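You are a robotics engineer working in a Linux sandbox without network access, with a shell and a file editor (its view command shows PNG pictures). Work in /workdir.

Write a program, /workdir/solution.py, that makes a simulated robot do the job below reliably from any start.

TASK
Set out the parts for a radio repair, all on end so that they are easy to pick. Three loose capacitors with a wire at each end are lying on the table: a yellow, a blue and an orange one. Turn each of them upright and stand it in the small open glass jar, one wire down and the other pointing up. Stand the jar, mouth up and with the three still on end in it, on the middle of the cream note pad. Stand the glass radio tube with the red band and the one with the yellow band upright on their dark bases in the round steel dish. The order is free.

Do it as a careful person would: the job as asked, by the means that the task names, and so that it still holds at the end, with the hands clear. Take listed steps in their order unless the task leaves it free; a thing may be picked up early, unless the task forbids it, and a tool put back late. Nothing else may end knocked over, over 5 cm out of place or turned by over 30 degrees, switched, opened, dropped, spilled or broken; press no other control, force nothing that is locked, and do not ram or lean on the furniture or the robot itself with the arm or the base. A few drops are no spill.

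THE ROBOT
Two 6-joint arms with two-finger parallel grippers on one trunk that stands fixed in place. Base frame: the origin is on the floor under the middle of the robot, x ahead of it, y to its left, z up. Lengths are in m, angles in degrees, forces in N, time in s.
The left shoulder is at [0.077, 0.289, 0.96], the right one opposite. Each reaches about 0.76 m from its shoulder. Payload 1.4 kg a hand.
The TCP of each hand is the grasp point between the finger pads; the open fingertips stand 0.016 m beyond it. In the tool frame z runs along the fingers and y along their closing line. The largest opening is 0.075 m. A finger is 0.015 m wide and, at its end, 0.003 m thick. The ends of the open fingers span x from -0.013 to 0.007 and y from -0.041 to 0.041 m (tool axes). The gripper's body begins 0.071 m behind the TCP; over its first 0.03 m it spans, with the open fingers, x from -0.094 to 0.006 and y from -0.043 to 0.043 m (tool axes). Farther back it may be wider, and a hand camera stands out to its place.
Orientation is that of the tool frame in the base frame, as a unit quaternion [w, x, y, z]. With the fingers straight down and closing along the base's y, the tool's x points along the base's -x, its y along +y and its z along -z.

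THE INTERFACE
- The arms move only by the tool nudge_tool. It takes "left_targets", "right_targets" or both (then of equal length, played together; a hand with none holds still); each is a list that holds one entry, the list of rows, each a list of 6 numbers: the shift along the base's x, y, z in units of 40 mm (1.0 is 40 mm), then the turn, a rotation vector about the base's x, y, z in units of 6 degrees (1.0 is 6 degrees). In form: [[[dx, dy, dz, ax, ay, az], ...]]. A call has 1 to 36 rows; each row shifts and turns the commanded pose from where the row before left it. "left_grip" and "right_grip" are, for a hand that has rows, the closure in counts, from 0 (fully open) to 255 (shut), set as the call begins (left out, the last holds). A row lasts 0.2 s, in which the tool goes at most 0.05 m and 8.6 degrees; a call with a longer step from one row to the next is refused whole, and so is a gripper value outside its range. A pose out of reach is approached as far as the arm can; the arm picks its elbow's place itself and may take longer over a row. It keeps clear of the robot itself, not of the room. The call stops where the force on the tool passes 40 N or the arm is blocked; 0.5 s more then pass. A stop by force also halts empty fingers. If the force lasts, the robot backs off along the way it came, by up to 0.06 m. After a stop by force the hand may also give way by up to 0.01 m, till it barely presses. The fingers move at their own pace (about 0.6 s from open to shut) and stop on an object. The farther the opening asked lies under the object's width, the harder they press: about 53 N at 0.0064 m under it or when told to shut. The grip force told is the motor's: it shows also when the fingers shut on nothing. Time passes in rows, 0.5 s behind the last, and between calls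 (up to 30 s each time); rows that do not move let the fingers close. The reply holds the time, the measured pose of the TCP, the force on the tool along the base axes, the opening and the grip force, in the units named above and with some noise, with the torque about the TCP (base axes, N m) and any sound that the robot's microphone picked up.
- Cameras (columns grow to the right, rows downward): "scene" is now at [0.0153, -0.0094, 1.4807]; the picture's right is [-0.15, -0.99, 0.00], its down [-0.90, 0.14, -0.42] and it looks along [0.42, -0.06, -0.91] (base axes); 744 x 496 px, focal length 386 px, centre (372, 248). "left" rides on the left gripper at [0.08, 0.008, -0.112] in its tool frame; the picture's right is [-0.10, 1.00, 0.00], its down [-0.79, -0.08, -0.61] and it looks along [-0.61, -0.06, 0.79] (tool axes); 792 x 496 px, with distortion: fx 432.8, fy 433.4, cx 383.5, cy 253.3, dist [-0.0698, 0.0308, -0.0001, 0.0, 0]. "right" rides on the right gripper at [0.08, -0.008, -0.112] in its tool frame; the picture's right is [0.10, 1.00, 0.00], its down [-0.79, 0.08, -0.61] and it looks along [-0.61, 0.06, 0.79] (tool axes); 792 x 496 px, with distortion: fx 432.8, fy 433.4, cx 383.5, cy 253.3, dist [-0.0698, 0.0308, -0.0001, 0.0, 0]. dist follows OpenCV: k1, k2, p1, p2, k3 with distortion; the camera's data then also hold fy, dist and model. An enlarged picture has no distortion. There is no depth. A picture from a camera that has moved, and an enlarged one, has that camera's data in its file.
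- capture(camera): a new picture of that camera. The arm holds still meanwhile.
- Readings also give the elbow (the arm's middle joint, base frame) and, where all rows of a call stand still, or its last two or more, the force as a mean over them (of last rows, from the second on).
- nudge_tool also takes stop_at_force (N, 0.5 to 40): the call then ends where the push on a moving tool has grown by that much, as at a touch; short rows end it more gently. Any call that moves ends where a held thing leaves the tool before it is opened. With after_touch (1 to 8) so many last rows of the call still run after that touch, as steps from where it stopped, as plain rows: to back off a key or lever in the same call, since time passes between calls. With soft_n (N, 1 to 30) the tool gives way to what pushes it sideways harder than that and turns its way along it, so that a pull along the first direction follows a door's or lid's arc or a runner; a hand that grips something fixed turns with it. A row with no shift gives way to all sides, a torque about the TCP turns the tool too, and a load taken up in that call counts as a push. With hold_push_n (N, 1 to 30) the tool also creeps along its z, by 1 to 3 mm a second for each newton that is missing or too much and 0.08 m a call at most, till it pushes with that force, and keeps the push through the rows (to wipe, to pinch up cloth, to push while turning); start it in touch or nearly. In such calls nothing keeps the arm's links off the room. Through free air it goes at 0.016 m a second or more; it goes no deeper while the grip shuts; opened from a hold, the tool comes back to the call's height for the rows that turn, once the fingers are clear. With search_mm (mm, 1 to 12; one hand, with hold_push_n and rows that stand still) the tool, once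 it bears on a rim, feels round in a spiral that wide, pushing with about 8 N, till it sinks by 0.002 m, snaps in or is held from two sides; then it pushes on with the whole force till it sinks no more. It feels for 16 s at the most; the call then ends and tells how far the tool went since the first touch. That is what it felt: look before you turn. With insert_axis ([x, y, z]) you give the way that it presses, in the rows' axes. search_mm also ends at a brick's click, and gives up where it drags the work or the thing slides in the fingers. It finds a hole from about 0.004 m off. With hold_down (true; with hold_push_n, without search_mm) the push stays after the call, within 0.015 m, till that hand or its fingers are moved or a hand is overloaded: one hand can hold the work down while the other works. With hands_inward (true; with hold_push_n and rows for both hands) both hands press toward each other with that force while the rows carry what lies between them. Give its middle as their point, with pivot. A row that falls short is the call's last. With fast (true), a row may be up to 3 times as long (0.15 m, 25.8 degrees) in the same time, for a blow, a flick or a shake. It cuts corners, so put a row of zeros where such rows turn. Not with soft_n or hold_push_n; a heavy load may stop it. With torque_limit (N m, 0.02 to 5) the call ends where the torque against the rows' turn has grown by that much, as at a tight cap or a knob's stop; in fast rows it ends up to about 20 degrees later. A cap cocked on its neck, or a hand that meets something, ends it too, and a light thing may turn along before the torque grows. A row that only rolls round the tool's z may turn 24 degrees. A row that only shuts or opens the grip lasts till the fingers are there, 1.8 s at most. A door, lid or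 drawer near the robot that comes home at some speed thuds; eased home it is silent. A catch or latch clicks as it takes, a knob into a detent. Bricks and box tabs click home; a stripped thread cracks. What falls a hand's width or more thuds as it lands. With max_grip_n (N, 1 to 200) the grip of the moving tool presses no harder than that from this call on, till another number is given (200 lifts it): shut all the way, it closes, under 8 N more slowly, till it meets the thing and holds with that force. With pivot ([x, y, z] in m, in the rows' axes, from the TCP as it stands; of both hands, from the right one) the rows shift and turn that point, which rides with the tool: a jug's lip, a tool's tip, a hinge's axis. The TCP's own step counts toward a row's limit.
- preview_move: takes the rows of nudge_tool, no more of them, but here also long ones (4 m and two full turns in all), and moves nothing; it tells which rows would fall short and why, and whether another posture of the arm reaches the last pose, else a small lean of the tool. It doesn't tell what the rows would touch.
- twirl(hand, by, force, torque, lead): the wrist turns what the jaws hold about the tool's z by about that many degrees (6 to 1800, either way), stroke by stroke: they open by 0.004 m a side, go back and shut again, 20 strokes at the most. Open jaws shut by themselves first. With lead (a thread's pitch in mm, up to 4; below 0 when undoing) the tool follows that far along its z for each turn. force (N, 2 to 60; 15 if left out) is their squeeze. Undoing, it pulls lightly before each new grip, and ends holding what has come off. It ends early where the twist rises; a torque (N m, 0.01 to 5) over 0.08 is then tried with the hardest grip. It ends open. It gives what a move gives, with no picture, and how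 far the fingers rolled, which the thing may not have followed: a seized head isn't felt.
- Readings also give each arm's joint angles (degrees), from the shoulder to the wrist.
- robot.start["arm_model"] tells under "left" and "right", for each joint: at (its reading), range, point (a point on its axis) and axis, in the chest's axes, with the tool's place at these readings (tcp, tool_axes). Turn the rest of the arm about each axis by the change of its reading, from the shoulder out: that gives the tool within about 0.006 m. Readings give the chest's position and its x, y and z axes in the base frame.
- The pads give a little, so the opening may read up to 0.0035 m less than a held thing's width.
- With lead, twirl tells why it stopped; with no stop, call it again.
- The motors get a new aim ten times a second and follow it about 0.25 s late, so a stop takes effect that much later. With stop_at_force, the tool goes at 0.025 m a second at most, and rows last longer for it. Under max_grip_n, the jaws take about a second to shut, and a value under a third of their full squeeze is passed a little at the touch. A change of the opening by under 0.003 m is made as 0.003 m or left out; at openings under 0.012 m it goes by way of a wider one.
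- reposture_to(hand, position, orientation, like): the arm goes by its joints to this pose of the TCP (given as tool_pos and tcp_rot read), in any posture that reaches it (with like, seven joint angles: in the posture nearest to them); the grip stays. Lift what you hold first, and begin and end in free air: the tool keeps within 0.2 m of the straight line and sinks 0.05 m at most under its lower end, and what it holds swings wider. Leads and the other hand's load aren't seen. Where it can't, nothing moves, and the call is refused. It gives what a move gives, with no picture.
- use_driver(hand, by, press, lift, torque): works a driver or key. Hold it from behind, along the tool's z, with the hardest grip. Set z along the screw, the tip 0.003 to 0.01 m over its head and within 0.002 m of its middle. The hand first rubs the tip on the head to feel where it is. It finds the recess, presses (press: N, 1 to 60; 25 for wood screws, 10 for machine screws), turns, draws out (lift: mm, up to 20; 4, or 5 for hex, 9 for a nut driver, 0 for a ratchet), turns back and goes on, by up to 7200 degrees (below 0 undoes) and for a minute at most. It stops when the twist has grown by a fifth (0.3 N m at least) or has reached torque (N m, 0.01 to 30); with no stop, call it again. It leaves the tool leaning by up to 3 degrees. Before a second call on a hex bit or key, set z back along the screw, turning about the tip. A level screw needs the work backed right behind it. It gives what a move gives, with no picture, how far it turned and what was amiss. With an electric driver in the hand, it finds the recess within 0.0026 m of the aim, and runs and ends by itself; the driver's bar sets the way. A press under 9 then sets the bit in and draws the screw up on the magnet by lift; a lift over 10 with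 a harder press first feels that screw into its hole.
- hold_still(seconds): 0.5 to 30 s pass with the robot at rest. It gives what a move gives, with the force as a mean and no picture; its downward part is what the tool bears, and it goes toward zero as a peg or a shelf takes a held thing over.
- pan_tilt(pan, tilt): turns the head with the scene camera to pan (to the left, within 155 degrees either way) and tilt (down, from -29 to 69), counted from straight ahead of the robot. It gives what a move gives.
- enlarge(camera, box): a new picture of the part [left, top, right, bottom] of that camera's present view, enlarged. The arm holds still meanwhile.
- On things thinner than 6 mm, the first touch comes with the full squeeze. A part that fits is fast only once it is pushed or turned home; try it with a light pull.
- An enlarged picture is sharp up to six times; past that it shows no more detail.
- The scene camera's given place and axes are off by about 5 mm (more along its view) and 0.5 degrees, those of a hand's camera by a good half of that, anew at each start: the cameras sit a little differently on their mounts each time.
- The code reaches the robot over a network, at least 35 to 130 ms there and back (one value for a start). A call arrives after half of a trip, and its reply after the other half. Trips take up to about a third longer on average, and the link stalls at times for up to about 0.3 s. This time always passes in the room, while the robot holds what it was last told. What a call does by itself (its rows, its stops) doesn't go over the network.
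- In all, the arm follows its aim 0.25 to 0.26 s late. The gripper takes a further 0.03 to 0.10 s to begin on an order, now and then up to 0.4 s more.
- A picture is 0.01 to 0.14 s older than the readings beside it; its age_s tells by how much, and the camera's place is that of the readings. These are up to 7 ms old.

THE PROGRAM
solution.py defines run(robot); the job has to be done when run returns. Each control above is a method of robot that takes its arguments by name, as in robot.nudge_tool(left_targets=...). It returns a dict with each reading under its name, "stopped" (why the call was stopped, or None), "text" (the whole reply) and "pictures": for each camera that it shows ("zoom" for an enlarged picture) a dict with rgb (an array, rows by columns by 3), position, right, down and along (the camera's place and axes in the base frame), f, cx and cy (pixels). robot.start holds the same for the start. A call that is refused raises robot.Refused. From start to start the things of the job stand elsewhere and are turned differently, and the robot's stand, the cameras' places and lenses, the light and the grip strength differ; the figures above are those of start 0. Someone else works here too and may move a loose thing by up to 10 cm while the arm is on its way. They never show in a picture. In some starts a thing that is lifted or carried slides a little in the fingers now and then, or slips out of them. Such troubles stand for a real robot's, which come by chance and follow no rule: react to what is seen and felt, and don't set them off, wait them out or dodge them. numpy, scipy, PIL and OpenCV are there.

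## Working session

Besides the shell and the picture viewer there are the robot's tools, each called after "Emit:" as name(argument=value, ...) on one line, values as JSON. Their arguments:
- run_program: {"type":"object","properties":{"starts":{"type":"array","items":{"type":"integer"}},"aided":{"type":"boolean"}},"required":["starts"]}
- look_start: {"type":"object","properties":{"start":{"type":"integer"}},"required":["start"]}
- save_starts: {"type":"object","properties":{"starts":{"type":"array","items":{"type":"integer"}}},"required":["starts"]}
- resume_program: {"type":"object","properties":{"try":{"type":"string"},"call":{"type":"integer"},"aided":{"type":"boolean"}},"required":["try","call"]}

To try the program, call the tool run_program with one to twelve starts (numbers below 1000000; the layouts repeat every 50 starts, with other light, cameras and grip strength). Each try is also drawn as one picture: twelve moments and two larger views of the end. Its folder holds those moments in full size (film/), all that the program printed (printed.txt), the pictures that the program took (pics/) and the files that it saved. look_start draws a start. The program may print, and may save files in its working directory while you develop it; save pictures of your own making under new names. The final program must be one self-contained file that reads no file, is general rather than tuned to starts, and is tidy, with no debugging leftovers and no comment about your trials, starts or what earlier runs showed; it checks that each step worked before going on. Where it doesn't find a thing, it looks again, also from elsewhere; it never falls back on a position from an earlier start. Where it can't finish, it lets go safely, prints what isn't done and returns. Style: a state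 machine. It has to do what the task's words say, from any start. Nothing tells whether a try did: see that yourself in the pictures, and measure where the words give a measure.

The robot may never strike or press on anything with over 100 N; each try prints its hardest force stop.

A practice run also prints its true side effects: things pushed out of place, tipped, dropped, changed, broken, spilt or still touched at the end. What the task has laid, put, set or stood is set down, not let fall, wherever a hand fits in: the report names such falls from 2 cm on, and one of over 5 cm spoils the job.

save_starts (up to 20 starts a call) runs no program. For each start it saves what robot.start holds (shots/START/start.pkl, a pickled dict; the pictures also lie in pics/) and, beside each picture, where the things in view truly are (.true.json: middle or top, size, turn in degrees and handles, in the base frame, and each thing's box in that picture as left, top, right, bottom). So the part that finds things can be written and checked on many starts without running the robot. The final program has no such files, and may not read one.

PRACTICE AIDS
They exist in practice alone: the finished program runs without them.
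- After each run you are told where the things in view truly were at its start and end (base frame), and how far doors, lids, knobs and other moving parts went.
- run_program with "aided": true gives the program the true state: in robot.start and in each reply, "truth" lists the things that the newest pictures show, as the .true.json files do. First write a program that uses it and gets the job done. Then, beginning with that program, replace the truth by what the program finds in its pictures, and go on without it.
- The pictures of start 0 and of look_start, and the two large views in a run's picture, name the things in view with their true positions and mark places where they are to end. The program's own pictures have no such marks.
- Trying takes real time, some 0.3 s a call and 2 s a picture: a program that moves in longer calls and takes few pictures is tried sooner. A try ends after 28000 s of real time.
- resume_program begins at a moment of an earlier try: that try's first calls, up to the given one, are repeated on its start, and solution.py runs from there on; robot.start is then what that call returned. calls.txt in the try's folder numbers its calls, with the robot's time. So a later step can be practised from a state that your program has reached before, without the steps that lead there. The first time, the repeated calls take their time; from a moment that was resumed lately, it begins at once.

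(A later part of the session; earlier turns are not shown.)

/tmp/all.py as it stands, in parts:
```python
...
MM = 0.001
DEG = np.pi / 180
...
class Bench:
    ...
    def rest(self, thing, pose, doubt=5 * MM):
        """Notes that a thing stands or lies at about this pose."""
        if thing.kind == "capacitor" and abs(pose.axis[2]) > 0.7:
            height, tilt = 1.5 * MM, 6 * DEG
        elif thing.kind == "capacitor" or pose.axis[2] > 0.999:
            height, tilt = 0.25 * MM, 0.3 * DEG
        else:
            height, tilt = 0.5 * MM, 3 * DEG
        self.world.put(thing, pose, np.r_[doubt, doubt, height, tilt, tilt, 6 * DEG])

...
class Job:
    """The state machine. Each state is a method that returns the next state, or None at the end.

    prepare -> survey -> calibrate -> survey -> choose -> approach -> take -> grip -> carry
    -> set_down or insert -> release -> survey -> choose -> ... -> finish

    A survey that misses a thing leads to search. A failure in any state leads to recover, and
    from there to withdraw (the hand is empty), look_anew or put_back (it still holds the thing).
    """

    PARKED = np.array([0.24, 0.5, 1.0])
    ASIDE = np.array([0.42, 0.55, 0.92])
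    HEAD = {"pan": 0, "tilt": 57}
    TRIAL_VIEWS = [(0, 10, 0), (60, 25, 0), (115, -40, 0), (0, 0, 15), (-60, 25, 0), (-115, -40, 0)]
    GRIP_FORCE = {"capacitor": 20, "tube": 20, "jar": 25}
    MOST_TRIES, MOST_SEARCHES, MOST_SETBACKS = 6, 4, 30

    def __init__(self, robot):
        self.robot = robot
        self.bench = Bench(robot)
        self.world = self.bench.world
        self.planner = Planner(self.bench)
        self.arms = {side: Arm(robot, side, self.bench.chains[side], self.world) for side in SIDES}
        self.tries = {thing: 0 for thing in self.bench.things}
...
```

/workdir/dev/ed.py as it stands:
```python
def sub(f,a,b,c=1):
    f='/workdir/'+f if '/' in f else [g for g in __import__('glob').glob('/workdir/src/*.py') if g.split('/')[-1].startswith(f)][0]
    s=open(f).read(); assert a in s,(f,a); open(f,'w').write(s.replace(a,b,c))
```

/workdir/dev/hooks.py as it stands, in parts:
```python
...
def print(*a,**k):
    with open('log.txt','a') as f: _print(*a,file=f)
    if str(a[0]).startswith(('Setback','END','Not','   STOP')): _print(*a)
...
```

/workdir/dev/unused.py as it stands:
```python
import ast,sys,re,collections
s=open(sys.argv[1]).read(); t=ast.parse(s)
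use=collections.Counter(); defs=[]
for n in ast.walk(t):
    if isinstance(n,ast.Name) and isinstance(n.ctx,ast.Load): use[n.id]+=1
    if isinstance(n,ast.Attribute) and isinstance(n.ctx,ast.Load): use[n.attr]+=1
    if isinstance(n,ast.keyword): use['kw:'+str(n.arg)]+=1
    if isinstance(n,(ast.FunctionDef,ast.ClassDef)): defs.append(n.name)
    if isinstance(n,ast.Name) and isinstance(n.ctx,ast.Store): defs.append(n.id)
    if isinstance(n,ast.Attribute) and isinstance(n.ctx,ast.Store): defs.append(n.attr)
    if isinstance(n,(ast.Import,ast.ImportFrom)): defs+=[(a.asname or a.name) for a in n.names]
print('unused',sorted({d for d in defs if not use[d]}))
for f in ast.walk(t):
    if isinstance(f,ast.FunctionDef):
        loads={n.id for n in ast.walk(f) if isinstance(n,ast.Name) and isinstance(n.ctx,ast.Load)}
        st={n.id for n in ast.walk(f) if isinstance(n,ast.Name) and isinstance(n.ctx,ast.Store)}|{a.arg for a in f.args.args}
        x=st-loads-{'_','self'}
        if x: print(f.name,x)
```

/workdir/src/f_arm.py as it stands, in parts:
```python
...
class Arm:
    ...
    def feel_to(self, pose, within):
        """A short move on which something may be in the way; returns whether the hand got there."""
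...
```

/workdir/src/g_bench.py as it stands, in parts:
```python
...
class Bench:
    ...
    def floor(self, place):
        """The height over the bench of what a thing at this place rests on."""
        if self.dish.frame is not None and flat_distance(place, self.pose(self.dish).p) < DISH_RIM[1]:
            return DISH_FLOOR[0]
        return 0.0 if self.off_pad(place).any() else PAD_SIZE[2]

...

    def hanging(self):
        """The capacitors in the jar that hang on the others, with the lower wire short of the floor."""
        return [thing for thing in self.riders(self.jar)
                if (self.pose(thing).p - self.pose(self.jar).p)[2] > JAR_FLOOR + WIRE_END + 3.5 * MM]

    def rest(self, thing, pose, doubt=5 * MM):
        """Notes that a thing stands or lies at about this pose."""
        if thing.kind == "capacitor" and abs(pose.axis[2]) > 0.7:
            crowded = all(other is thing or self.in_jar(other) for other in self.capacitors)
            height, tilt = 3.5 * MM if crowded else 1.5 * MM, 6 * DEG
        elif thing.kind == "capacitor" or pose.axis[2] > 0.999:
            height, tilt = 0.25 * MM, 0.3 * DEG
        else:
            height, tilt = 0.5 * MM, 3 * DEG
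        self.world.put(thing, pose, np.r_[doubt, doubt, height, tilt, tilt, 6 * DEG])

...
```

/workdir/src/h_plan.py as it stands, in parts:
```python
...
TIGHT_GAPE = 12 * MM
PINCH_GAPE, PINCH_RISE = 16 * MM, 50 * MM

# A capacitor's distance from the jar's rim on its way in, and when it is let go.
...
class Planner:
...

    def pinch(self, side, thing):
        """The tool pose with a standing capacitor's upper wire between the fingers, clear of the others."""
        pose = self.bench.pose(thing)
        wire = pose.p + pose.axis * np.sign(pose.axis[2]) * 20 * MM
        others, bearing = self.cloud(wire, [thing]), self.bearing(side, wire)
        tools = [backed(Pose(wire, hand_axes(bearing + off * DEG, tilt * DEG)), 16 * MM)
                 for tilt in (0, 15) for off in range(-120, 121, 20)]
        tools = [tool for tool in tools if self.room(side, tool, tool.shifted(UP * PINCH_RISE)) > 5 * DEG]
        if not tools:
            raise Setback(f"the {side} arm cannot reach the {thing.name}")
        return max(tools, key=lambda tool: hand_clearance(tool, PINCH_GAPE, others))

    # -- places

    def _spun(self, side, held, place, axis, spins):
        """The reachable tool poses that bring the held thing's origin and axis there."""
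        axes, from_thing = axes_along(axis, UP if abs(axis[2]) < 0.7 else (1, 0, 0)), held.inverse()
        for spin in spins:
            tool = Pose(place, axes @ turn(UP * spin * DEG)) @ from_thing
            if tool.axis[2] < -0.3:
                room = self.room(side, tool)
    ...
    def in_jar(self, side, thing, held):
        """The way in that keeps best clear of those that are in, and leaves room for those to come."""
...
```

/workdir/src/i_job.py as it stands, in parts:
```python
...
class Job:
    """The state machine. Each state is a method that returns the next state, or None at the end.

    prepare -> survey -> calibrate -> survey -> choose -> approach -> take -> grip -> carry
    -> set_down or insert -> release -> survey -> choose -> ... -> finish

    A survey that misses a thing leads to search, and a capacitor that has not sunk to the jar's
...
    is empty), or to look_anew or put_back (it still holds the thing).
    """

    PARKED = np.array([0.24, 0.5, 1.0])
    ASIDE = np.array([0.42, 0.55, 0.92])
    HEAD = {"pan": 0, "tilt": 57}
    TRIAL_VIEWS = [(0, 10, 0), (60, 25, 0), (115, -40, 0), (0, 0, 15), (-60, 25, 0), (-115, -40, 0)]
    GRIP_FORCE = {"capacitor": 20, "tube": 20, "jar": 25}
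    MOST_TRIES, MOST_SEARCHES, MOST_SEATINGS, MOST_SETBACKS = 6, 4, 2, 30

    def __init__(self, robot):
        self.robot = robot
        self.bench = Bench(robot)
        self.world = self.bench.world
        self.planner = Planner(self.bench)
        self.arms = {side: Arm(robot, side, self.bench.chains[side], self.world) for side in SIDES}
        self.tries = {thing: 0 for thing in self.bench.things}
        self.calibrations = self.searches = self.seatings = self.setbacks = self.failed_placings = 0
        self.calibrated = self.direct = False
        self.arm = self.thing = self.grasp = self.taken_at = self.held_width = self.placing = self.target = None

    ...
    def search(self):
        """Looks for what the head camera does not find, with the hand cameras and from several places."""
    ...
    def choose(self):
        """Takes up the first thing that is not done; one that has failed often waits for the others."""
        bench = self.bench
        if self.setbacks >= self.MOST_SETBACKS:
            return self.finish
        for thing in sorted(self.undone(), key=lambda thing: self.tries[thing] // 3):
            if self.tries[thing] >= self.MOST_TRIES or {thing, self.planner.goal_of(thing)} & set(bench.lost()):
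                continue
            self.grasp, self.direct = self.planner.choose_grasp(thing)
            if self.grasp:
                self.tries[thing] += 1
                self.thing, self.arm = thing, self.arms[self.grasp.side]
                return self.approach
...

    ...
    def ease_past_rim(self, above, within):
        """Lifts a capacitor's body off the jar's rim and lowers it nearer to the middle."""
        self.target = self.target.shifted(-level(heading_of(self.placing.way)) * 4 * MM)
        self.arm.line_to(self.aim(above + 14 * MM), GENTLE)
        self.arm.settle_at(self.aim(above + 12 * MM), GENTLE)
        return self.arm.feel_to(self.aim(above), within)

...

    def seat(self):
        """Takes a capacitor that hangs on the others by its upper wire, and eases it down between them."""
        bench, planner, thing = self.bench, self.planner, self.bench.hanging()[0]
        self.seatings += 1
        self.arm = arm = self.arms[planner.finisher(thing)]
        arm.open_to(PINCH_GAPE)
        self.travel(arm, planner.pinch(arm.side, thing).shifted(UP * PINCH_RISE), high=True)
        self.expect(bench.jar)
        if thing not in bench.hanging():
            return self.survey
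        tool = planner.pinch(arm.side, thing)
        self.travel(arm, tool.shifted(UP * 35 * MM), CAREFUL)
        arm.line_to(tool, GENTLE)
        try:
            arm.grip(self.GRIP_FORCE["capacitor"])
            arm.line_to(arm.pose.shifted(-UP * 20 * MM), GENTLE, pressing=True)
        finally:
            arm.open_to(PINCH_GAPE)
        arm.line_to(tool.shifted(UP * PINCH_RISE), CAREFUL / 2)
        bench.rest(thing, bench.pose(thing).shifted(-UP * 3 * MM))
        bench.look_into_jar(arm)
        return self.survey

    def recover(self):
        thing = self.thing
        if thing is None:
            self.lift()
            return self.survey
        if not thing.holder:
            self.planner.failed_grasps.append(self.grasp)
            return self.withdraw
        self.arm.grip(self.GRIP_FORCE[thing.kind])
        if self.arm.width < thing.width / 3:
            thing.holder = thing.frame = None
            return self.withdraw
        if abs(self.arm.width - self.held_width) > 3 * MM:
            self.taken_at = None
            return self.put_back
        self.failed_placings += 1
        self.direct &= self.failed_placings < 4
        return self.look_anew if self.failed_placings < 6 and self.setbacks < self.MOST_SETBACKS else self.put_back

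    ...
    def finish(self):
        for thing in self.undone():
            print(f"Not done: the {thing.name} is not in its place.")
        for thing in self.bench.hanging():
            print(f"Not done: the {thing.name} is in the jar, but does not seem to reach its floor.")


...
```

```bash
cd /workdir && rm -rf /tmp/src_seat && cp -r src /tmp/src_seat && cat > /tmp/e.py <<'E'
exec(open('/workdir/dev/ed.py').read())
def cut(f,a,b):
    s=open('/workdir/src/'+f).read(); i=s.index(a); j=s.index(b,i); open('/workdir/src/'+f,'w').write(s[:i]+s[j:])
cut('h_plan.py','    def pinch(','    # -- places'); sub('h','PINCH_GAPE, PINCH_RISE = 16 * MM, 50 * MM\n','')
cut('i_job.py','    def seat(','    def recover('); cut('g_bench.py','    def hanging(','    def rest(')
sub('g','''            crowded = all(other is thing or self.in_jar(other) for other in self.capacitors)
            height, tilt = 3.5 * MM if crowded else 1.5 * MM, 6 * DEG
''','''            height, tilt = 1.5 * MM, 6 * DEG
''')
sub('i','return self.seat if bench.hanging() and self.seatings < self.MOST_SEATINGS else self.finish','return self.finish')
sub('i','MOST_SEATINGS, ',''); sub('i','6, 4, 2, 30','6, 4, 30'); sub('i','self.seatings = ','')
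sub('i','''        for thing in self.bench.hanging():
            print(f"Not done: the {thing.name} is in the jar, but does not seem to reach its floor.")
''','')
sub('i','''    A survey that misses a thing leads to search, and a capacitor that has not sunk to the jar's
    floor to seat. A failure in any state leads to recover, and from there to withdraw (the hand
    is empty), or to look_anew or put_back (it still holds the thing).
''','''    A survey that misses a thing leads to search. A failure in any state leads to recover, and
    from there to withdraw (the hand is empty), or to look_anew or put_back (it holds the thing).
''')
E
python3 /tmp/e.py; cat src/*.py > /tmp/all.py; python3 dev/unused.py /tmp/all.py; grep -n -i -E "seat|pinch|hanging|brush" /tmp/all.py; diff <(cat /tmp/src_020/{f,i}*.py) <(cat src/{f,i}*.py) | grep '^>' | cut -c1-130 | head -50
```

```text
unused ['_', '__getitem__', '__init__', '__matmul__']
> FAST, CAREFUL, GENTLE = 30 * MM, 12 * MM, 4 * MM  # the way of one row
>         efforts = [max(np.linalg.norm(b.p - a.p), a.angle_to(b) * FAST / (5 * DEG))
>             if np.linalg.norm(self.pose.p - pose.p) < within and self.pose.angle_to(pose) < 2 * DEG:
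>     def feel_to(self, pose, within):
>         for beyond in (0.0, 2 * MM):
>             self.line_to(pose.shifted(way * beyond), CAREFUL / 2, pressing=True)
>             short = (pose.p - self.pose.p) @ way
>             if short < within - MM:
>                 break
>         return short < within
>     prepare -> survey -> calibrate -> survey -> choose -> approach -> take -> grip -> carry
>     -> set_down or insert -> release -> survey -> choose -> ... -> finish
>     A survey that misses a thing leads to search. A failure in any state leads to recover, and
>     from there to withdraw (the hand is empty), or to look_anew or put_back (it holds the thing).
>             except Exception as failure:
>                 print(f"Setback: {failure}.")
>         target = self.target.shifted(self.anchor() + self.placing.way * above)
>         return target @ self.bench.pose(self.thing).inverse()
>         for above, within in MM * np.array([(48, 5), (37, 5), (26, 5), (16, 5), (8, 5), (1.5, 3)]):
>             if not (arm.feel_to(self.aim(above), within) or above < 20 * MM and self.ease_past_rim(above, within)):
>     def ease_past_rim(self, above, within):
>         return self.arm.feel_to(self.aim(above), within)
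>         aside = Pose(self.ASIDE * [1, sign, 1], hand_axes(30 * DEG * sign, self.grasp.tilt))
>         self.travel(arm, aside, 1.5 * CAREFUL)
```

```bash
cd /workdir && echo > dev/mode.txt && python3 - <<'E'
exec(open('/workdir/dev/ed.py').read())
sub('i','''            if not (arm.feel_to(self.aim(above), within) or above < 20 * MM and self.ease_past_rim(above, within)):
''','''            arrived = arm.feel_to(self.aim(above), within)
            if not (arrived or above < 20 * MM and self.ease_past_rim(above, within)):
''')
E
```

```text
(no output)
```

Emit:
run_program(starts=[51,52,55,57,58,60,76,77], aided=true)

```text
start 51: the program ran to its end; ended at 403 s after 213 calls; force stops 0; side effects: none; picture: runs/026_start51/film.png
truly, at the start (base frame, m): electrolytic capacitor middle [0.358, 0.203, 0.766], turned -136.0 degrees; nut jar top [0.347, 0.125, 0.764], turned -1.0 degrees; dipped film capacitor middle [0.379, -0.082, 0.767], turned 78.0 degrees; polyester capacitor middle [0.43, 0.189, 0.765], turned 76.0 degrees; small glass jar middle [0.347, 0.125, 0.786], turned -1.0 degrees; stock list pad middle [0.439, 0.344, 0.762], turned -77.0 degrees; six-volt radio tube middle [0.446, -0.037, 0.802], turned 156.0 degrees; dish top [0.41, -0.318, 0.774], turned -45.0 degrees; four-volt radio tube middle [0.546, -0.296, 0.807], turned 10.0 degrees; steel parts dish middle [0.41, -0.318, 0.781], turned -45.0 degrees; old paper capacitor middle [0.585, -0.185, 0.768], turned -80.0 degrees; jar lid middle [0.57, 0.35, 0.766], turned -90.0 degrees; large carbon resistor middle [0.585, 0.05, 0.764], turned -82.0 degrees; film resistor middle [0.635, 0.015, 0.764], turned -102.0 degrees; tester test key middle [0.691, -0.184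, 0.8], slid to -0.0 (shut 0.0, open 0.002); tester range dial middle [0.693, -0.234, 0.808], turned to 0.0 degrees (shut 0.0, open 120.0)
truly, at the end (base frame, m): electrolytic capacitor middle [0.446, 0.349, 0.81], turned -39.0 degrees; nut jar top [0.44, 0.344, 0.768], turned 44.0 degrees; dipped film capacitor middle [0.441, 0.336, 0.815], turned -78.0 degrees; polyester capacitor middle [0.43, 0.345, 0.81], turned 77.0 degrees; small glass jar middle [0.44, 0.344, 0.79], turned 44.0 degrees; stock list pad middle [0.439, 0.344, 0.762], turned -77.0 degrees; six-volt radio tube middle [0.438, -0.318, 0.816], turned 123.0 degrees; dish top [0.41, -0.318, 0.774], turned -45.0 degrees; four-volt radio tube middle [0.399, -0.291, 0.821], turned -6.0 degrees; steel parts dish middle [0.41, -0.318, 0.781], turned -45.0 degrees; sponge middle [0.5, -0.49, 0.776]; unsealed disc pouch middle [0.46, -0.78, 0.764], turned -96.0 degrees; parts scale tare button middle [0.604, -0.46, 0.779], slid to -0.0 (shut 0.0, open 0.002); jar lid middle [0.57, 0.35, 0.766], turned -90.0 degrees
truly, parts that move: tester test key slides from 0 (shut) to 2 (open) mm: -0 at the start, -0 to -0 on the way, -0 at the end; tester range dial turns from 0 (shut) to 120 (open) degrees: 0 at the start, 0 to 0 on the way, 0 at the end; parts scale tare button slides from 0 (shut) to 2 (open) mm: -0 at the start, -0 to -0 on the way, -0 at the end
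END jar-pad [ 1  0 28] caps [ 1 -8 51]/85 [ 6  5 46]/68 [-10   1  46]/67 tubes [28  0 35]/0 [-11  27  40]/0
END calls 213 t 402.7 real 465 {'pan_tilt': 1, 'nudge_tool': 350, 'enlarge': 12, 'capture': 68}

start 52: the program ran to its end; ended at 432 s after 217 calls; force stops 0; side effects: none; picture: runs/026_start52/film.png
truly, at the start (base frame, m): electrolytic capacitor middle [0.368, 0.04, 0.766], turned -115.0 degrees; nut jar top [0.565, -0.064, 0.764], turned -85.0 degrees; dipped film capacitor middle [0.464, -0.009, 0.767], turned 153.0 degrees; polyester capacitor middle [0.48, 0.091, 0.765], turned 109.0 degrees; small glass jar middle [0.565, -0.064, 0.786], turned -85.0 degrees; stock list pad middle [0.469, 0.291, 0.762], turned -105.0 degrees; six-volt radio tube middle [0.407, -0.08, 0.802], turned 175.0 degrees; four-volt radio tube middle [0.487, -0.132, 0.807], turned 166.0 degrees; steel parts dish middle [0.492, -0.35, 0.781], turned -48.0 degrees; jar lid middle [0.62, 0.3, 0.766], turned -90.0 degrees; old paper capacitor middle [0.635, -0.235, 0.768], turned -80.0 degrees
truly, at the end (base frame, m): electrolytic capacitor middle [0.474, 0.283, 0.813], turned -116.0 degrees; nut jar top [0.468, 0.29, 0.768], turned -48.0 degrees; dipped film capacitor middle [0.471, 0.297, 0.814], turned 83.0 degrees; polyester capacitor middle [0.458, 0.288, 0.813], turned 147.0 degrees; small glass jar middle [0.468, 0.29, 0.79], turned -48.0 degrees; stock list pad middle [0.469, 0.291, 0.762], turned -105.0 degrees; six-volt radio tube middle [0.523, -0.352, 0.816], turned 141.0 degrees; dish top [0.492, -0.35, 0.774], turned -48.0 degrees; four-volt radio tube middle [0.482, -0.324, 0.821], turned 113.0 degrees; steel parts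 dish middle [0.492, -0.35, 0.781], turned -48.0 degrees; sponge middle [0.55, -0.54, 0.776]
truly, parts that move: tester test key slides from 0 (shut) to 2 (open) mm: -0 at the start, -0 to -0 on the way, -0 at the end; tester range dial turns from 0 (shut) to 120 (open) degrees: 0 at the start, 0 to 0 on the way, 0 at the end; parts scale tare button slides from 0 (shut) to 2 (open) mm: -0 at the start, -0 to -0 on the way, -0 at the end; left sprung contact slides from 0 (shut) to 1 (open) mm: -0 at the start, -0 to -0 on the way, -0 at the end
END jar-pad [-1 -1 28] caps [ 3  7 50]/102 [ 6 -7 49]/73 [-10  -2  49]/105 tubes [31 -2 35]/0 [-10  26  40]/0
END calls 217 t 431.8 real 499 {'pan_tilt': 1, 'nudge_tool': 389, 'enlarge': 12, 'capture': 65}

start 55: the program ran to its end; ended at 435 s after 212 calls; force stops 0; side effects: none; picture: runs/026_start55/film.png
truly, at the start (base frame, m): electrolytic capacitor middle [0.398, 0.194, 0.766], turned -20.0 degrees; nut jar top [0.385, 0.092, 0.764], turned 100.0 degrees; dipped film capacitor middle [0.479, 0.029, 0.767], turned 176.0 degrees; polyester capacitor middle [0.507, 0.196, 0.765], turned -100.0 degrees; small glass jar middle [0.385, 0.092, 0.786], turned 100.0 degrees; stock list pad middle [0.402, 0.362, 0.762], turned -70.0 degrees; six-volt radio tube middle [0.541, -0.017, 0.802], turned -19.0 degrees; dish top [0.405, -0.279, 0.774], turned -7.0 degrees; four-volt radio tube middle [0.469, -0.122, 0.807], turned -8.0 degrees; steel parts dish middle [0.405, -0.279, 0.781], turned -7.0 degrees; jar lid middle [0.62, 0.35, 0.766], turned -90.0 degrees; old paper capacitor middle [0.635, -0.185, 0.768], turned -80.0 degrees; large carbon resistor middle [0.635, 0.05, 0.764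], turned -82.0 degrees; film resistor middle [0.685, 0.015, 0.764], turned -102.0 degrees
truly, at the end (base frame, m): electrolytic capacitor middle [0.408, 0.371, 0.815], turned -156.0 degrees; nut jar top [0.402, 0.363, 0.768], turned 149.0 degrees; dipped film capacitor middle [0.402, 0.355, 0.814], turned -84.0 degrees; polyester capacitor middle [0.393, 0.368, 0.815], turned 7.0 degrees; small glass jar middle [0.402, 0.363, 0.79], turned 149.0 degrees; stock list pad middle [0.402, 0.362, 0.762], turned -70.0 degrees; six-volt radio tube middle [0.435, -0.278, 0.816], turned -49.0 degrees; dish top [0.405, -0.279, 0.774], turned -7.0 degrees; four-volt radio tube middle [0.395, -0.304, 0.821], turned -2.0 degrees; steel parts dish middle [0.405, -0.279, 0.781], turned -7.0 degrees; sponge middle [0.55, -0.49, 0.776]; unsealed disc pouch middle [0.51, -0.78, 0.764], turned -96.0 degrees
truly, parts that move: tester test key slides from 0 (shut) to 2 (open) mm: -0 at the start, -0 to -0 on the way, -0 at the end; tester range dial turns from 0 (shut) to 120 (open) degrees: 0 at the start, 0 to 0 on the way, 0 at the end; left sprung contact slides from 0 (shut) to 1 (open) mm: -0 at the start, -0 to -0 on the way, -0 at the end; parts scale tare button slides from 0 (shut) to 2 (open) mm: -0 at the start, -0 to -0 on the way, -0 at the end
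END jar-pad [ 0  1 28] caps [ 0 -8 50]/103 [ 6  8 51]/90 [-9  5 51]/95 tubes [30  1 35]/0 [-10 -25  40]/0
END calls 212 t 434.7 real 488 {'pan_tilt': 1, 'nudge_tool': 372, 'enlarge': 12, 'capture': 69}

start 57: the program ran to its end; ended at 421 s after 218 calls; force stops 0; side effects: none; picture: runs/026_start57/film.png
truly, at the start (base frame, m): electrolytic capacitor middle [0.322, 0.11, 0.766], turned -41.0 degrees; nut jar top [0.39, -0.067, 0.764], turned 68.0 degrees; dipped film capacitor middle [0.334, -0.044, 0.767], turned -91.0 degrees; polyester capacitor middle [0.488, 0.065, 0.765], turned 163.0 degrees; small glass jar middle [0.39, -0.067, 0.786], turned 68.0 degrees; stock list pad middle [0.385, 0.357, 0.762], turned 19.0 degrees; six-volt radio tube middle [0.525, -0.012, 0.802], turned 82.0 degrees; dish top [0.428, -0.27, 0.774], turned 89.0 degrees; four-volt radio tube middle [0.518, -0.078, 0.807], turned -170.0 degrees; steel parts dish middle [0.428, -0.27, 0.781], turned 89.0 degrees; large carbon resistor middle [0.585, 0.0, 0.764], turned -82.0 degrees; old paper capacitor middle [0.585, -0.235, 0.768], turned -80.0 degrees; jar lid middle [0.57, 0.3, 0.766], turned -90.0 degrees; film resistor middle [0.635, -0.035, 0.764], turned -102.0 degrees; tester test key middle [0.691, -0.234, 0.8], slid to -0.0 (shut 0.0, open 0.002); tester range dial middle [0.693, -0.284, 0.808], turned to 0.0 degrees (shut 0.0, open 120.0)
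truly, at the end (base frame, m): electrolytic capacitor middle [0.392, 0.359, 0.809], turned 118.0 degrees; nut jar top [0.385, 0.359, 0.768], turned 131.0 degrees; dipped film capacitor middle [0.38, 0.352, 0.815], turned 50.0 degrees; polyester capacitor middle [0.377, 0.366, 0.815], turned 174.0 degrees; small glass jar middle [0.385, 0.359, 0.79], turned 131.0 degrees; stock list pad middle [0.385, 0.357, 0.762], turned 19.0 degrees; six-volt radio tube middle [0.46, -0.266, 0.816], turned 20.0 degrees; dish top [0.428, -0.27, 0.774], turned 89.0 degrees; four-volt radio tube middle [0.42, -0.295, 0.821], turned -165.0 degrees; sponge middle [0.5, -0.54, 0.776]; steel parts dish middle [0.428, -0.27, 0.781], turned 89.0 degrees; parts scale tare button middle [0.604, -0.51, 0.779], slid to -0.0 (shut 0.0, open 0.002); jar lid middle [0.57, 0.3, 0.766], turned -90.0 degrees
truly, parts that move: tester test key slides from 0 (shut) to 2 (open) mm: -0 at the start, -0 to -0 on the way, -0 at the end; tester range dial turns from 0 (shut) to 120 (open) degrees: 0 at the start, 0 to 0 on the way, 0 at the end; parts scale tare button slides from 0 (shut) to 2 (open) mm: -0 at the start, -0 to -0 on the way, -0 at the end; left sprung contact slides from 0 (shut) to 1 (open) mm: -0 at the start, -0 to -0 on the way, -0 at the end
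END jar-pad [ 0  2 28] caps [-5 -7 51]/86 [ 7  0 45]/65 [-8  7 51]/92 tubes [32  4 35]/0 [ -8 -25  40]/0
END calls 218 t 421.3 real 482 {'pan_tilt': 1, 'nudge_tool': 364, 'enlarge': 13, 'capture': 71}

start 58: the program ran to its end; ended at 401 s after 217 calls; force stops 0; side effects: none; picture: runs/026_start58/film.png
truly, at the start (base frame, m): electrolytic capacitor middle [0.423, 0.176, 0.766], turned -144.0 degrees; nut jar top [0.379, 0.047, 0.764], turned -82.0 degrees; dipped film capacitor middle [0.397, -0.073, 0.767], turned -52.0 degrees; polyester capacitor middle [0.597, 0.127, 0.765], turned 78.0 degrees; small glass jar middle [0.379, 0.047, 0.786], turned -82.0 degrees; stock list pad middle [0.407, 0.314, 0.762], turned -78.0 degrees; six-volt radio tube middle [0.591, -0.057, 0.802], turned -63.0 degrees; dish top [0.418, -0.265, 0.774], turned 165.0 degrees; four-volt radio tube middle [0.56, -0.244, 0.807], turned -108.0 degrees; steel parts dish middle [0.418, -0.265, 0.781], turned 165.0 degrees; old paper capacitor middle [0.635, -0.185, 0.768], turned -80.0 degrees; large carbon resistor middle [0.635, 0.05, 0.764], turned -82.0 degrees; jar lid middle [0.62, 0.35, 0.766], turned -90.0 degrees
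truly, at the end (base frame, m): electrolytic capacitor middle [0.409, 0.322, 0.815], turned 74.0 degrees; nut jar top [0.406, 0.313, 0.768], turned -44.0 degrees; dipped film capacitor middle [0.412, 0.308, 0.81], turned -147.0 degrees; polyester capacitor middle [0.396, 0.314, 0.814], turned -177.0 degrees; small glass jar middle [0.406, 0.313, 0.79], turned -44.0 degrees; stock list pad middle [0.407, 0.314, 0.762], turned -78.0 degrees; six-volt radio tube middle [0.45, -0.262, 0.816], turned -87.0 degrees; dish top [0.418, -0.265, 0.774], turned 165.0 degrees; four-volt radio tube middle [0.405, -0.241, 0.821], turned -97.0 degrees; steel parts dish middle [0.418, -0.265, 0.781], turned 165.0 degrees; sponge middle [0.55, -0.49, 0.776]
truly, parts that move: tester test key slides from 0 (shut) to 2 (open) mm: -0 at the start, -0 to -0 on the way, -0 at the end; tester range dial turns from 0 (shut) to 120 (open) degrees: 0 at the start, 0 to 0 on the way, 0 at the end; parts scale tare button slides from 0 (shut) to 2 (open) mm: -0 at the start, -0 to -0 on the way, -0 at the end; left sprung contact slides from 0 (shut) to 1 (open) mm: -0 at the start, -0 to -0 on the way, -0 at the end
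END jar-pad [-1 -1 28] caps [ 6 -5 46]/97 [ 3  9 51]/95 [-10   1  50]/90 tubes [32  3 35]/0 [-13  24  40]/0
END calls 217 t 400.7 real 473 {'pan_tilt': 1, 'nudge_tool': 363, 'enlarge': 11, 'capture': 66}

start 60: the program ran to its end; ended at 413 s after 219 calls; force stops 0; side effects: nut jar tipped; picture: runs/026_start60/film.png
truly, at the start (base frame, m): electrolytic capacitor middle [0.54, 0.085, 0.766], turned 177.0 degrees; nut jar top [0.619, -0.086, 0.764], turned 90.0 degrees; dipped film capacitor middle [0.501, -0.066, 0.767], turned -129.0 degrees; polyester capacitor middle [0.574, 0.026, 0.765], turned -40.0 degrees; small glass jar middle [0.619, -0.086, 0.786], turned 90.0 degrees; stock list pad middle [0.451, 0.217, 0.762], turned 69.0 degrees; six-volt radio tube middle [0.492, -0.22, 0.802], turned 147.0 degrees; dish top [0.533, -0.429, 0.774], turned -168.0 degrees; four-volt radio tube middle [0.623, -0.302, 0.807], turned 95.0 degrees; steel parts dish middle [0.533, -0.429, 0.781], turned -168.0 degrees; old paper capacitor middle [0.685, -0.285, 0.768], turned -80.0 degrees; sponge middle [0.6, -0.59, 0.776]
truly, at the end (base frame, m): electrolytic capacitor middle [0.54, 0.085, 0.766], turned 177.0 degrees; nut jar top [0.537, -0.101, 0.787], turned 119.0 degrees; dipped film capacitor middle [0.501, -0.066, 0.767], turned -129.0 degrees; polyester capacitor middle [0.574, 0.026, 0.765], turned -40.0 degrees; small glass jar middle [0.558, -0.094, 0.784], turned 119.0 degrees; stock list pad middle [0.451, 0.217, 0.762], turned 69.0 degrees; six-volt radio tube middle [0.571, -0.439, 0.816], turned 121.0 degrees; dish top [0.533, -0.429, 0.774], turned -168.0 degrees; four-volt radio tube middle [0.527, -0.401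, 0.821], turned 66.0 degrees; steel parts dish middle [0.533, -0.429, 0.781], turned -168.0 degrees; sponge middle [0.6, -0.59, 0.776]
truly, parts that move: tester test key slides from 0 (shut) to 2 (open) mm: -0 at the start, -0 to -0 on the way, -0 at the end; tester range dial turns from 0 (shut) to 120 (open) degrees: 0 at the start, 0 to 0 on the way, 0 at the end; parts scale tare button slides from 0 (shut) to 2 (open) mm: -0 at the start, -0 to -0 on the way, -0 at the end; right sprung contact slides from 0 (shut) to 1 (open) mm: -0 at the start, -0 to -0 on the way, -0 at the end; left sprung contact slides from 0 (shut) to 1 (open) mm: -0 at the start, -0 to -0 on the way, -0 at the end
Setback: the jar is not seen where it should be.
Not done: the jar is not in its place.
Not done: the orange capacitor is not in its place.
Not done: the blue capacitor is not in its place.
Not done: the yellow capacitor is not in its place.
END jar-pad [ 107 -311   22] caps [-57  28   9]/0 [-18 179   8]/0 [ 16 120   7]/0 tubes [ 38 -10  35]/0 [-6 28 40]/0
END calls 219 t 413.2 real 445 {'pan_tilt': 1, 'nudge_tool': 321, 'enlarge': 12, 'capture': 72}

start 76: the program ran to its end; ended at 416 s after 219 calls; force stops 0; side effects: none; picture: runs/026_start76/film.png
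truly, at the start (base frame, m): electrolytic capacitor middle [0.459, 0.055, 0.766], turned -44.0 degrees; nut jar top [0.424, -0.026, 0.764], turned -157.0 degrees; dipped film capacitor middle [0.371, -0.142, 0.767], turned -67.0 degrees; polyester capacitor middle [0.543, 0.097, 0.765], turned -104.0 degrees; small glass jar middle [0.424, -0.026, 0.786], turned -157.0 degrees; stock list pad middle [0.481, 0.297, 0.762], turned -51.0 degrees; six-volt radio tube middle [0.556, -0.184, 0.802], turned 38.0 degrees; dish top [0.429, -0.332, 0.774], turned -120.0 degrees; four-volt radio tube middle [0.597, -0.326, 0.807], turned -15.0 degrees; steel parts dish middle [0.429, -0.332, 0.781], turned -120.0 degrees; old paper capacitor middle [0.635, -0.235, 0.768], turned -80.0 degrees; jar lid middle [0.62, 0.3, 0.766], turned -90.0 degrees; sponge middle [0.55, -0.54, 0.776]; large carbon resistor middle [0.635, 0.0, 0.764], turned -82.0 degrees
truly, at the end (base frame, m): electrolytic capacitor middle [0.49, 0.303, 0.815], turned -144.0 degrees; nut jar top [0.481, 0.297, 0.768], turned -115.0 degrees; dipped film capacitor middle [0.48, 0.289, 0.814], turned 100.0 degrees; polyester capacitor middle [0.476, 0.307, 0.815], turned -63.0 degrees; small glass jar middle [0.481, 0.297, 0.79], turned -115.0 degrees; stock list pad middle [0.481, 0.297, 0.762], turned -51.0 degrees; six-volt radio tube middle [0.46, -0.334, 0.816], turned 25.0 degrees; dish top [0.429, -0.332, 0.774], turned -120.0 degrees; four-volt radio tube middle [0.41, -0.343, 0.821], turned -10.0 degrees; steel parts dish middle [0.429, -0.332, 0.781], turned -120.0 degrees; sponge middle [0.55, -0.54, 0.776]
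truly, parts that move: tester test key slides from 0 (shut) to 2 (open) mm: -0 at the start, -0 to -0 on the way, -0 at the end; tester range dial turns from 0 (shut) to 120 (open) degrees: 0 at the start, 0 to 0 on the way, 0 at the end; parts scale tare button slides from 0 (shut) to 2 (open) mm: -0 at the start, -0 to -0 on the way, -0 at the end
END jar-pad [ 0  0 28] caps [-1 -8 50]/80 [ 9  6 51]/93 [-5 10 51]/99 tubes [31 -2 35]/0 [-19 -11  40]/0
END calls 219 t 415.6 real 493 {'pan_tilt': 1, 'nudge_tool': 381, 'enlarge': 12, 'capture': 67}

start 77: the program ran to its end; ended at 460 s after 244 calls; force stops 0; side effects: none; picture: runs/026_start77/film.png
truly, at the start (base frame, m): electrolytic capacitor middle [0.332, 0.115, 0.766], turned -177.0 degrees; nut jar top [0.485, -0.06, 0.764], turned 58.0 degrees; dipped film capacitor middle [0.321, -0.001, 0.767], turned -129.0 degrees; polyester capacitor middle [0.491, 0.034, 0.765], turned 81.0 degrees; small glass jar middle [0.485, -0.06, 0.786], turned 58.0 degrees; stock list pad middle [0.364, 0.34, 0.762], turned -93.0 degrees; six-volt radio tube middle [0.445, -0.148, 0.802], turned 124.0 degrees; dish top [0.374, -0.301, 0.774], turned 95.0 degrees; four-volt radio tube middle [0.548, -0.356, 0.807], turned 79.0 degrees; steel parts dish middle [0.374, -0.301, 0.781], turned 95.0 degrees; old paper capacitor middle [0.585, -0.235, 0.768], turned -80.0 degrees; large carbon resistor middle [0.585, 0.0, 0.764], turned -82.0 degrees; sponge middle [0.5, -0.54, 0.776]; tester test key middle [0.691, -0.234, 0.8], slid to -0.0 (shut 0.0, open 0.002); tester range dial middle [0.693, -0.284, 0.808], turned to 0.0 degrees (shut 0.0, open 120.0); film resistor middle [0.635, -0.035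, 0.764], turned -102.0 degrees
truly, at the end (base frame, m): electrolytic capacitor middle [0.375, 0.342, 0.813], turned -48.0 degrees; nut jar top [0.366, 0.339, 0.768], turned 101.0 degrees; dipped film capacitor middle [0.367, 0.331, 0.815], turned 111.0 degrees; polyester capacitor middle [0.364, 0.348, 0.81], turned 28.0 degrees; small glass jar middle [0.366, 0.339, 0.79], turned 101.0 degrees; stock list pad middle [0.364, 0.34, 0.762], turned -93.0 degrees; six-volt radio tube middle [0.407, -0.299, 0.816], turned 104.0 degrees; dish top [0.374, -0.301, 0.774], turned 95.0 degrees; four-volt radio tube middle [0.365, -0.274, 0.821], turned 56.0 degrees; steel parts dish middle [0.374, -0.301, 0.781], turned 95.0 degrees; sponge middle [0.5, -0.54, 0.776]; parts scale tare button middle [0.604, -0.51, 0.779], slid to -0.0 (shut 0.0, open 0.002); jar lid middle [0.57, 0.3, 0.766], turned -90.0 degrees
truly, parts that move: tester test key slides from 0 (shut) to 2 (open) mm: -0 at the start, -0 to -0 on the way, -0 at the end; tester range dial turns from 0 (shut) to 120 (open) degrees: 0 at the start, 0 to 0 on the way, 0 at the end; parts scale tare button slides from 0 (shut) to 2 (open) mm: -0 at the start, -0 to -0 on the way, -0 at the end; left sprung contact slides from 0 (shut) to 1 (open) mm: -0 at the start, -0 to -0 on the way, -0 at the end; case lid turns from 0 (shut) to 150 (open) degrees: -0 at the start, -0 to -0 on the way, -0 at the end
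END jar-pad [ 2 -1 28] caps [ 1 -8 51]/83 [ 9  3 49]/75 [-2  9 46]/92 tubes [33  2 35]/0 [-9 27 40]/0
END calls 244 t 459.7 real 545 {'pan_tilt': 1, 'nudge_tool': 419, 'enlarge': 13, 'capture': 75}
```

```bash
cd /workdir; ls; wc -l src/*.py; cat dev/mode.txt; ls runs | tail -12; cat runs/026_start60/log.txt | head -150
```

```text
chk1.py
dev
lay_a.png
lay_b.png
pics
runs
shots
solution.py
src
start0
tools_layout.py
v.png
v1.png
  224 src/a_geometry.py
  153 src/b_shapes.py
  149 src/c_views.py
  303 src/d_world.py
  200 src/e_survey.py
  120 src/f_arm.py
  175 src/g_bench.py
  411 src/h_plan.py
  361 src/i_job.py
 2096 total

022_start24
023_start24
024_start24
025_start24
026_start51
026_start52
026_start55
026_start57
026_start58
026_start60
026_start76
026_start77
0 t=0 prepare
   5 survey changed ['cB', 'cO', 'cY', 'jar', 'tR', 'tY', 'pad', 'dish'] lost [] cB(3.6 -1.4 -0.0) cO(2.3 -1.8 -0.0) cY(3.4 -2.1 0.0) jar(1.5 -2.6 -0.0) tR(-0.3 -2.2 0.0) tY(-0.1 -3.5 0.0) pad(3.5 -0.1 -0.0) dish(-1.7 -2.5 0.0) heights
5 t=7 calibrate
   7 look l found cB,cO,cY,pad,fing 
   9 look l found cB,cO,jar,pad,fing 
   11 look l found cB,cY,pad,fing 
   13 look l found cB,cO,cY,pad 
   15 look l found cB,cY,jar,tR,dish 
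   17 look l found cO 
   21 look r found cB,cO,jar,tR,fing 
   23 look r found cB,cO,cY,tR,tY,pad,fing 
   25 look r found cY,jar,tR,fing 
   27 look r found cB,cO,jar,tR,pad 
   29 look r found cO,jar,tR,tY 
   31 look r found tR,tY 
   34 survey changed [] lost []  heights
34 t=81 approach tR right direct h10 t30 l0
   37 look r found cB,cO,cY,tR,tY tR(0.3 -3.7 -0.1)
   39 look r found cB,cO,cY,tR,tY tR(0.3 -3.7 -0.1)
39 t=91 take
   41 look r found cO,cY,tR,tY tR(0.3 -3.6 -0.1)
   44 look r found cO,cY,jar,tY,tR tR(1.7 -3.2 -0.2 tilt 2/2)
44 t=99 carry w 29.6
     plan dish h-15 az0 rise45 s1.7
   46 look r found tY,dish,tR tR(-5.5 -4.6 3.2 tilt 7/5) dish(-1.1 -4.6 0.0)
46 t=104 set_down
   49 look r found tY,tR tR(-6.6 -5.9 3.9 tilt 0/2) dish(-1.2 -4.4 0.0)
     touch 51 [ 6.9 -2.6  5.3]
51 t=112 release
   54 look r found tR,tY tR(-2.4 -5.6 0.0) dish(-3.6 -4.0 0.0)
   57 survey changed [] lost []  heights
57 t=119 approach tY right direct h-1 t30 l0
   60 look r found jar,tR,tY tY(-1.5 -4.6 -0.0) dish(-3.8 -4.0 0.0)
   62 look r found tY tY(-1.5 -4.6 -0.0) dish(-3.8 -4.0 0.0)
62 t=129 take
   64 look r found tY tY(-1.5 -4.6 -0.0) dish(-3.8 -4.1 0.0)
   69 look r found tY tY(-0.9 -4.5 -0.4 tilt 1/1) dish(-3.8 -4.1 0.0)
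69 t=140 carry w 30.4
     plan dish h-30 az0 rise45 s1.4
   71 look r found tR,dish,tY tY(-3.5 -6.7 -1.0 tilt 1/0) dish(-4.2 -4.7 0.1)
71 t=144 set_down
   74 look r found dish,tY tY(-2.0 -6.5 -1.7 tilt 1/2) dish(-4.4 -4.7 0.1)
     touch 76 [ 1.5 -1.3 -0.3]
76 t=151 release
   79 look r found tR,tY,dish tY(-2.4 -6.3 0.0) dish(-5.0 -5.2 0.0)
   82 survey changed [] lost []  heights
82 t=159 approach jar left direct h-35 t48 l0
   85 look l found jar,tR,tY,dish jar(0.3 -3.1 -0.4) dish(-4.9 -5.1 0.0)
   87 look l found tR MISSED jar jar(67.3 27.9 -5.4) dish
Setback: the jar is not seen where it should be.
87 t=170 recover
87 t=170 withdraw
   91 survey changed ['jar'] lost ['jar']  heights
91 t=178 search
   94 look r found tR,tY,pad,dish 
   94 look r found tR,tY,pad,dish 
   98 look l found  
   98 look l found  
   101 look l found  
   101 look l found  
   104 look l found cY,pad 
   104 look l found cY,pad 
   107 look l found cB,cY,pad 
   107 look l found cB,cY,pad 
   111 look r found  
   111 look r found  
   114 look r found cB,cO,cY 
   114 look r found cB,cO,cY 
   117 look r found tR,dish 
   117 look r found tR,dish 
   120 look r found tR,tY,pad,dish 
   120 look r found tR,tY,pad,dish 
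   123 survey changed ['jar'] lost ['jar']  heights
123 t=241 search
   126 look r found tR,tY,dish 
   126 look r found tR,tY,dish 
   130 look l found pad 
   130 look l found pad 
   133 look l found pad 
   133 look l found pad 
   136 look l found cB,cY 
   136 look l found cB,cY 
   139 look l found cB,cO,cY 
   139 look l found cB,cO,cY 
   143 look r found cO,cY 
   143 look r found cO,cY 
   146 look r found cO,cY 
   146 look r found cO,cY 
   149 look r found tY,dish 
   149 look r found tY,dish 
   152 look r found tR,tY,dish 
   152 look r found tR,tY,dish 
   155 survey changed ['jar'] lost ['jar']  heights
155 t=301 search
   158 look r found cY,tR,tY,dish 
   158 look r found cY,tR,tY,dish 
   162 look l found  
   162 look l found  
   165 look l found  
   165 look l found  
   168 look l found cB,cO,pad 
   168 look l found cB,cO,pad 
   171 look l found cB,cY 
   171 look l found cB,cY 
   175 look r found cO 
   175 look r found cO 
   178 look r found cO,cY,pad 
   178 look r found cO,cY,pad 
   181 look r found cB,cO,cY,tY 
   181 look r found cB,cO,cY,tY 
   184 look r found cB,cO,cY,tR,tY,dish 
   184 look r found cB,cO,cY,tR,tY,dish 
   187 survey changed ['jar'] lost ['jar']  heights
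187 t=359 search
   190 look r found tR,tY,dish 
   190 look r found tR,tY,dish 
   194 look l found pad 
   194 look l found pad 
   197 look l found  
   197 look l found  
   200 look l found cB,cY,tY,pad 
   200 look l found cB,cY,tY,pad 
   203 look l found cB,cO 
   203 look l found cB,cO 
   207 look r found cO,pad 
   207 look r found cO,pad 
   210 look r found cB,cO 
   210 look r found cB,cO 
   213 look r found tY,dish 
   213 look r found tY,dish 
   216 look r found tR,tY,dish 
   216 look r found tR,tY,dish 
   219 survey changed ['jar'] lost ['jar']  heights
219 t=413 finish
Not done: the jar is not in its place.
Not done: the orange capacitor is not in its place.
Not done: the blue capacitor is not in its place.
Not done: the yellow capacitor is not in its place.
END jar-pad [ 107 -311   22] caps [-57  28   9]/0 [-18 179   8]/0 [ 16 120   7]/0 tubes [ 38 -10  35]/0 [-6 28 40]/0
END calls 219 t 413.2 real 445 {'pan_tilt': 1, 'nudge_tool': 321, 'enlarge': 12, 'capture': 72}
```

```bash
cd /workdir; ls runs/026_start60 runs/026_start60/ov | head -80; sed -n 78,95p runs/026_start60/calls.txt; cat dev/q1.py; cat dev/q2.py
```

```text
runs/026_start60:
calls.pkl
calls.txt
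film
film.png
log.txt
ov
pics
printed.txt
solution.py

runs/026_start60/ov:
005_head.jpg
007_left.jpg
009_left.jpg
011_left.jpg
013_left.jpg
015_left.jpg
017_left.jpg
021_right.jpg
023_right.jpg
025_right.jpg
027_right.jpg
029_right.jpg
031_right.jpg
034_head.jpg
037_right.jpg
039_right.jpg
041_right.jpg
044_right.jpg
046_right.jpg
049_right.jpg
054_right.jpg
057_head.jpg
060_right.jpg
062_right.jpg
064_right.jpg
069_right.jpg
071_right.jpg
074_right.jpg
079_right.jpg
082_head.jpg
085_left.jpg
087_left.jpg
091_head.jpg
094_right.jpg
098_left.jpg
101_left.jpg
104_left.jpg
107_left.jpg
111_right.jpg
114_right.jpg
117_right.jpg
120_right.jpg
123_head.jpg
126_right.jpg
130_left.jpg
133_left.jpg
136_left.jpg
139_left.jpg
143_right.jpg
146_right.jpg
149_right.jpg
152_right.jpg
155_head.jpg
158_right.jpg
162_left.jpg
165_left.jpg
168_left.jpg
171_left.jpg
175_right.jpg
178_right.jpg
181_right.jpg
184_right.jpg
187_head.jpg
190_right.jpg
194_left.jpg
197_left.jpg
200_left.jpg
203_left.jpg
78 154.9 s nudge_tool
79 155.0 s capture
80 158.8 s nudge_tool
81 158.9 s enlarge
82 158.9 s enlarge
83 161.4 s nudge_tool
84 166.7 s nudge_tool
85 166.7 s capture
86 169.9 s nudge_tool
87 170.0 s capture
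88 172.1 s nudge_tool
89 178.5 s nudge_tool
90 178.6 s enlarge
91 178.7 s enlarge
92 181.4 s nudge_tool
93 186.1 s nudge_tool
94 186.2 s capture
95 191.3 s nudge_tool
import pickle,sys,numpy as np
np.set_printoptions(precision=3,suppress=True,linewidth=200)
L=pickle.load(open(sys.argv[1]+'/calls.pkl','rb'))
for n in map(int,sys.argv[2:]):
    i,name,k,rep=L[n-1]
    for s in('left','right'):
        if s+'_targets' in k:
            rows=np.array(k[s+'_targets'][0]); print(i,name,s,len(rows),'sum',rows.sum(0)[:3]*40,'maxrot',np.abs(rows[:,3:]).max()*6)
            print('   pos',rep[s+'_tool_pos'],'q',rep[s+'_joint angles'],'F',rep[s+'_contact_force'],'t',rep['t'],'elbow',rep[s+'_elbow'])
import pickle,numpy as np,sys
np.set_printoptions(suppress=True,precision=1,linewidth=220)
log=pickle.load(open(sys.argv[1]+'/calls.pkl','rb')); side=sys.argv[2]; a,b=map(int,sys.argv[3:5]); names=sys.argv[5:]
for n,name,k,rep in log:
    if a<=n<=b:
        T=[t for t in rep.get('truth') or [] if any(x in t['name'] for x in names)]
        print(n,name[:5],np.array(rep.get(side+'_tool_pos',[0]))*1e3,rep.get(side+'_width'),rep.get(side+'_contact_force'),*['%s%s/%s'%(t['name'][:6],np.array(t['centre'])*1e3,t.get('tilt')) for t in T])
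```

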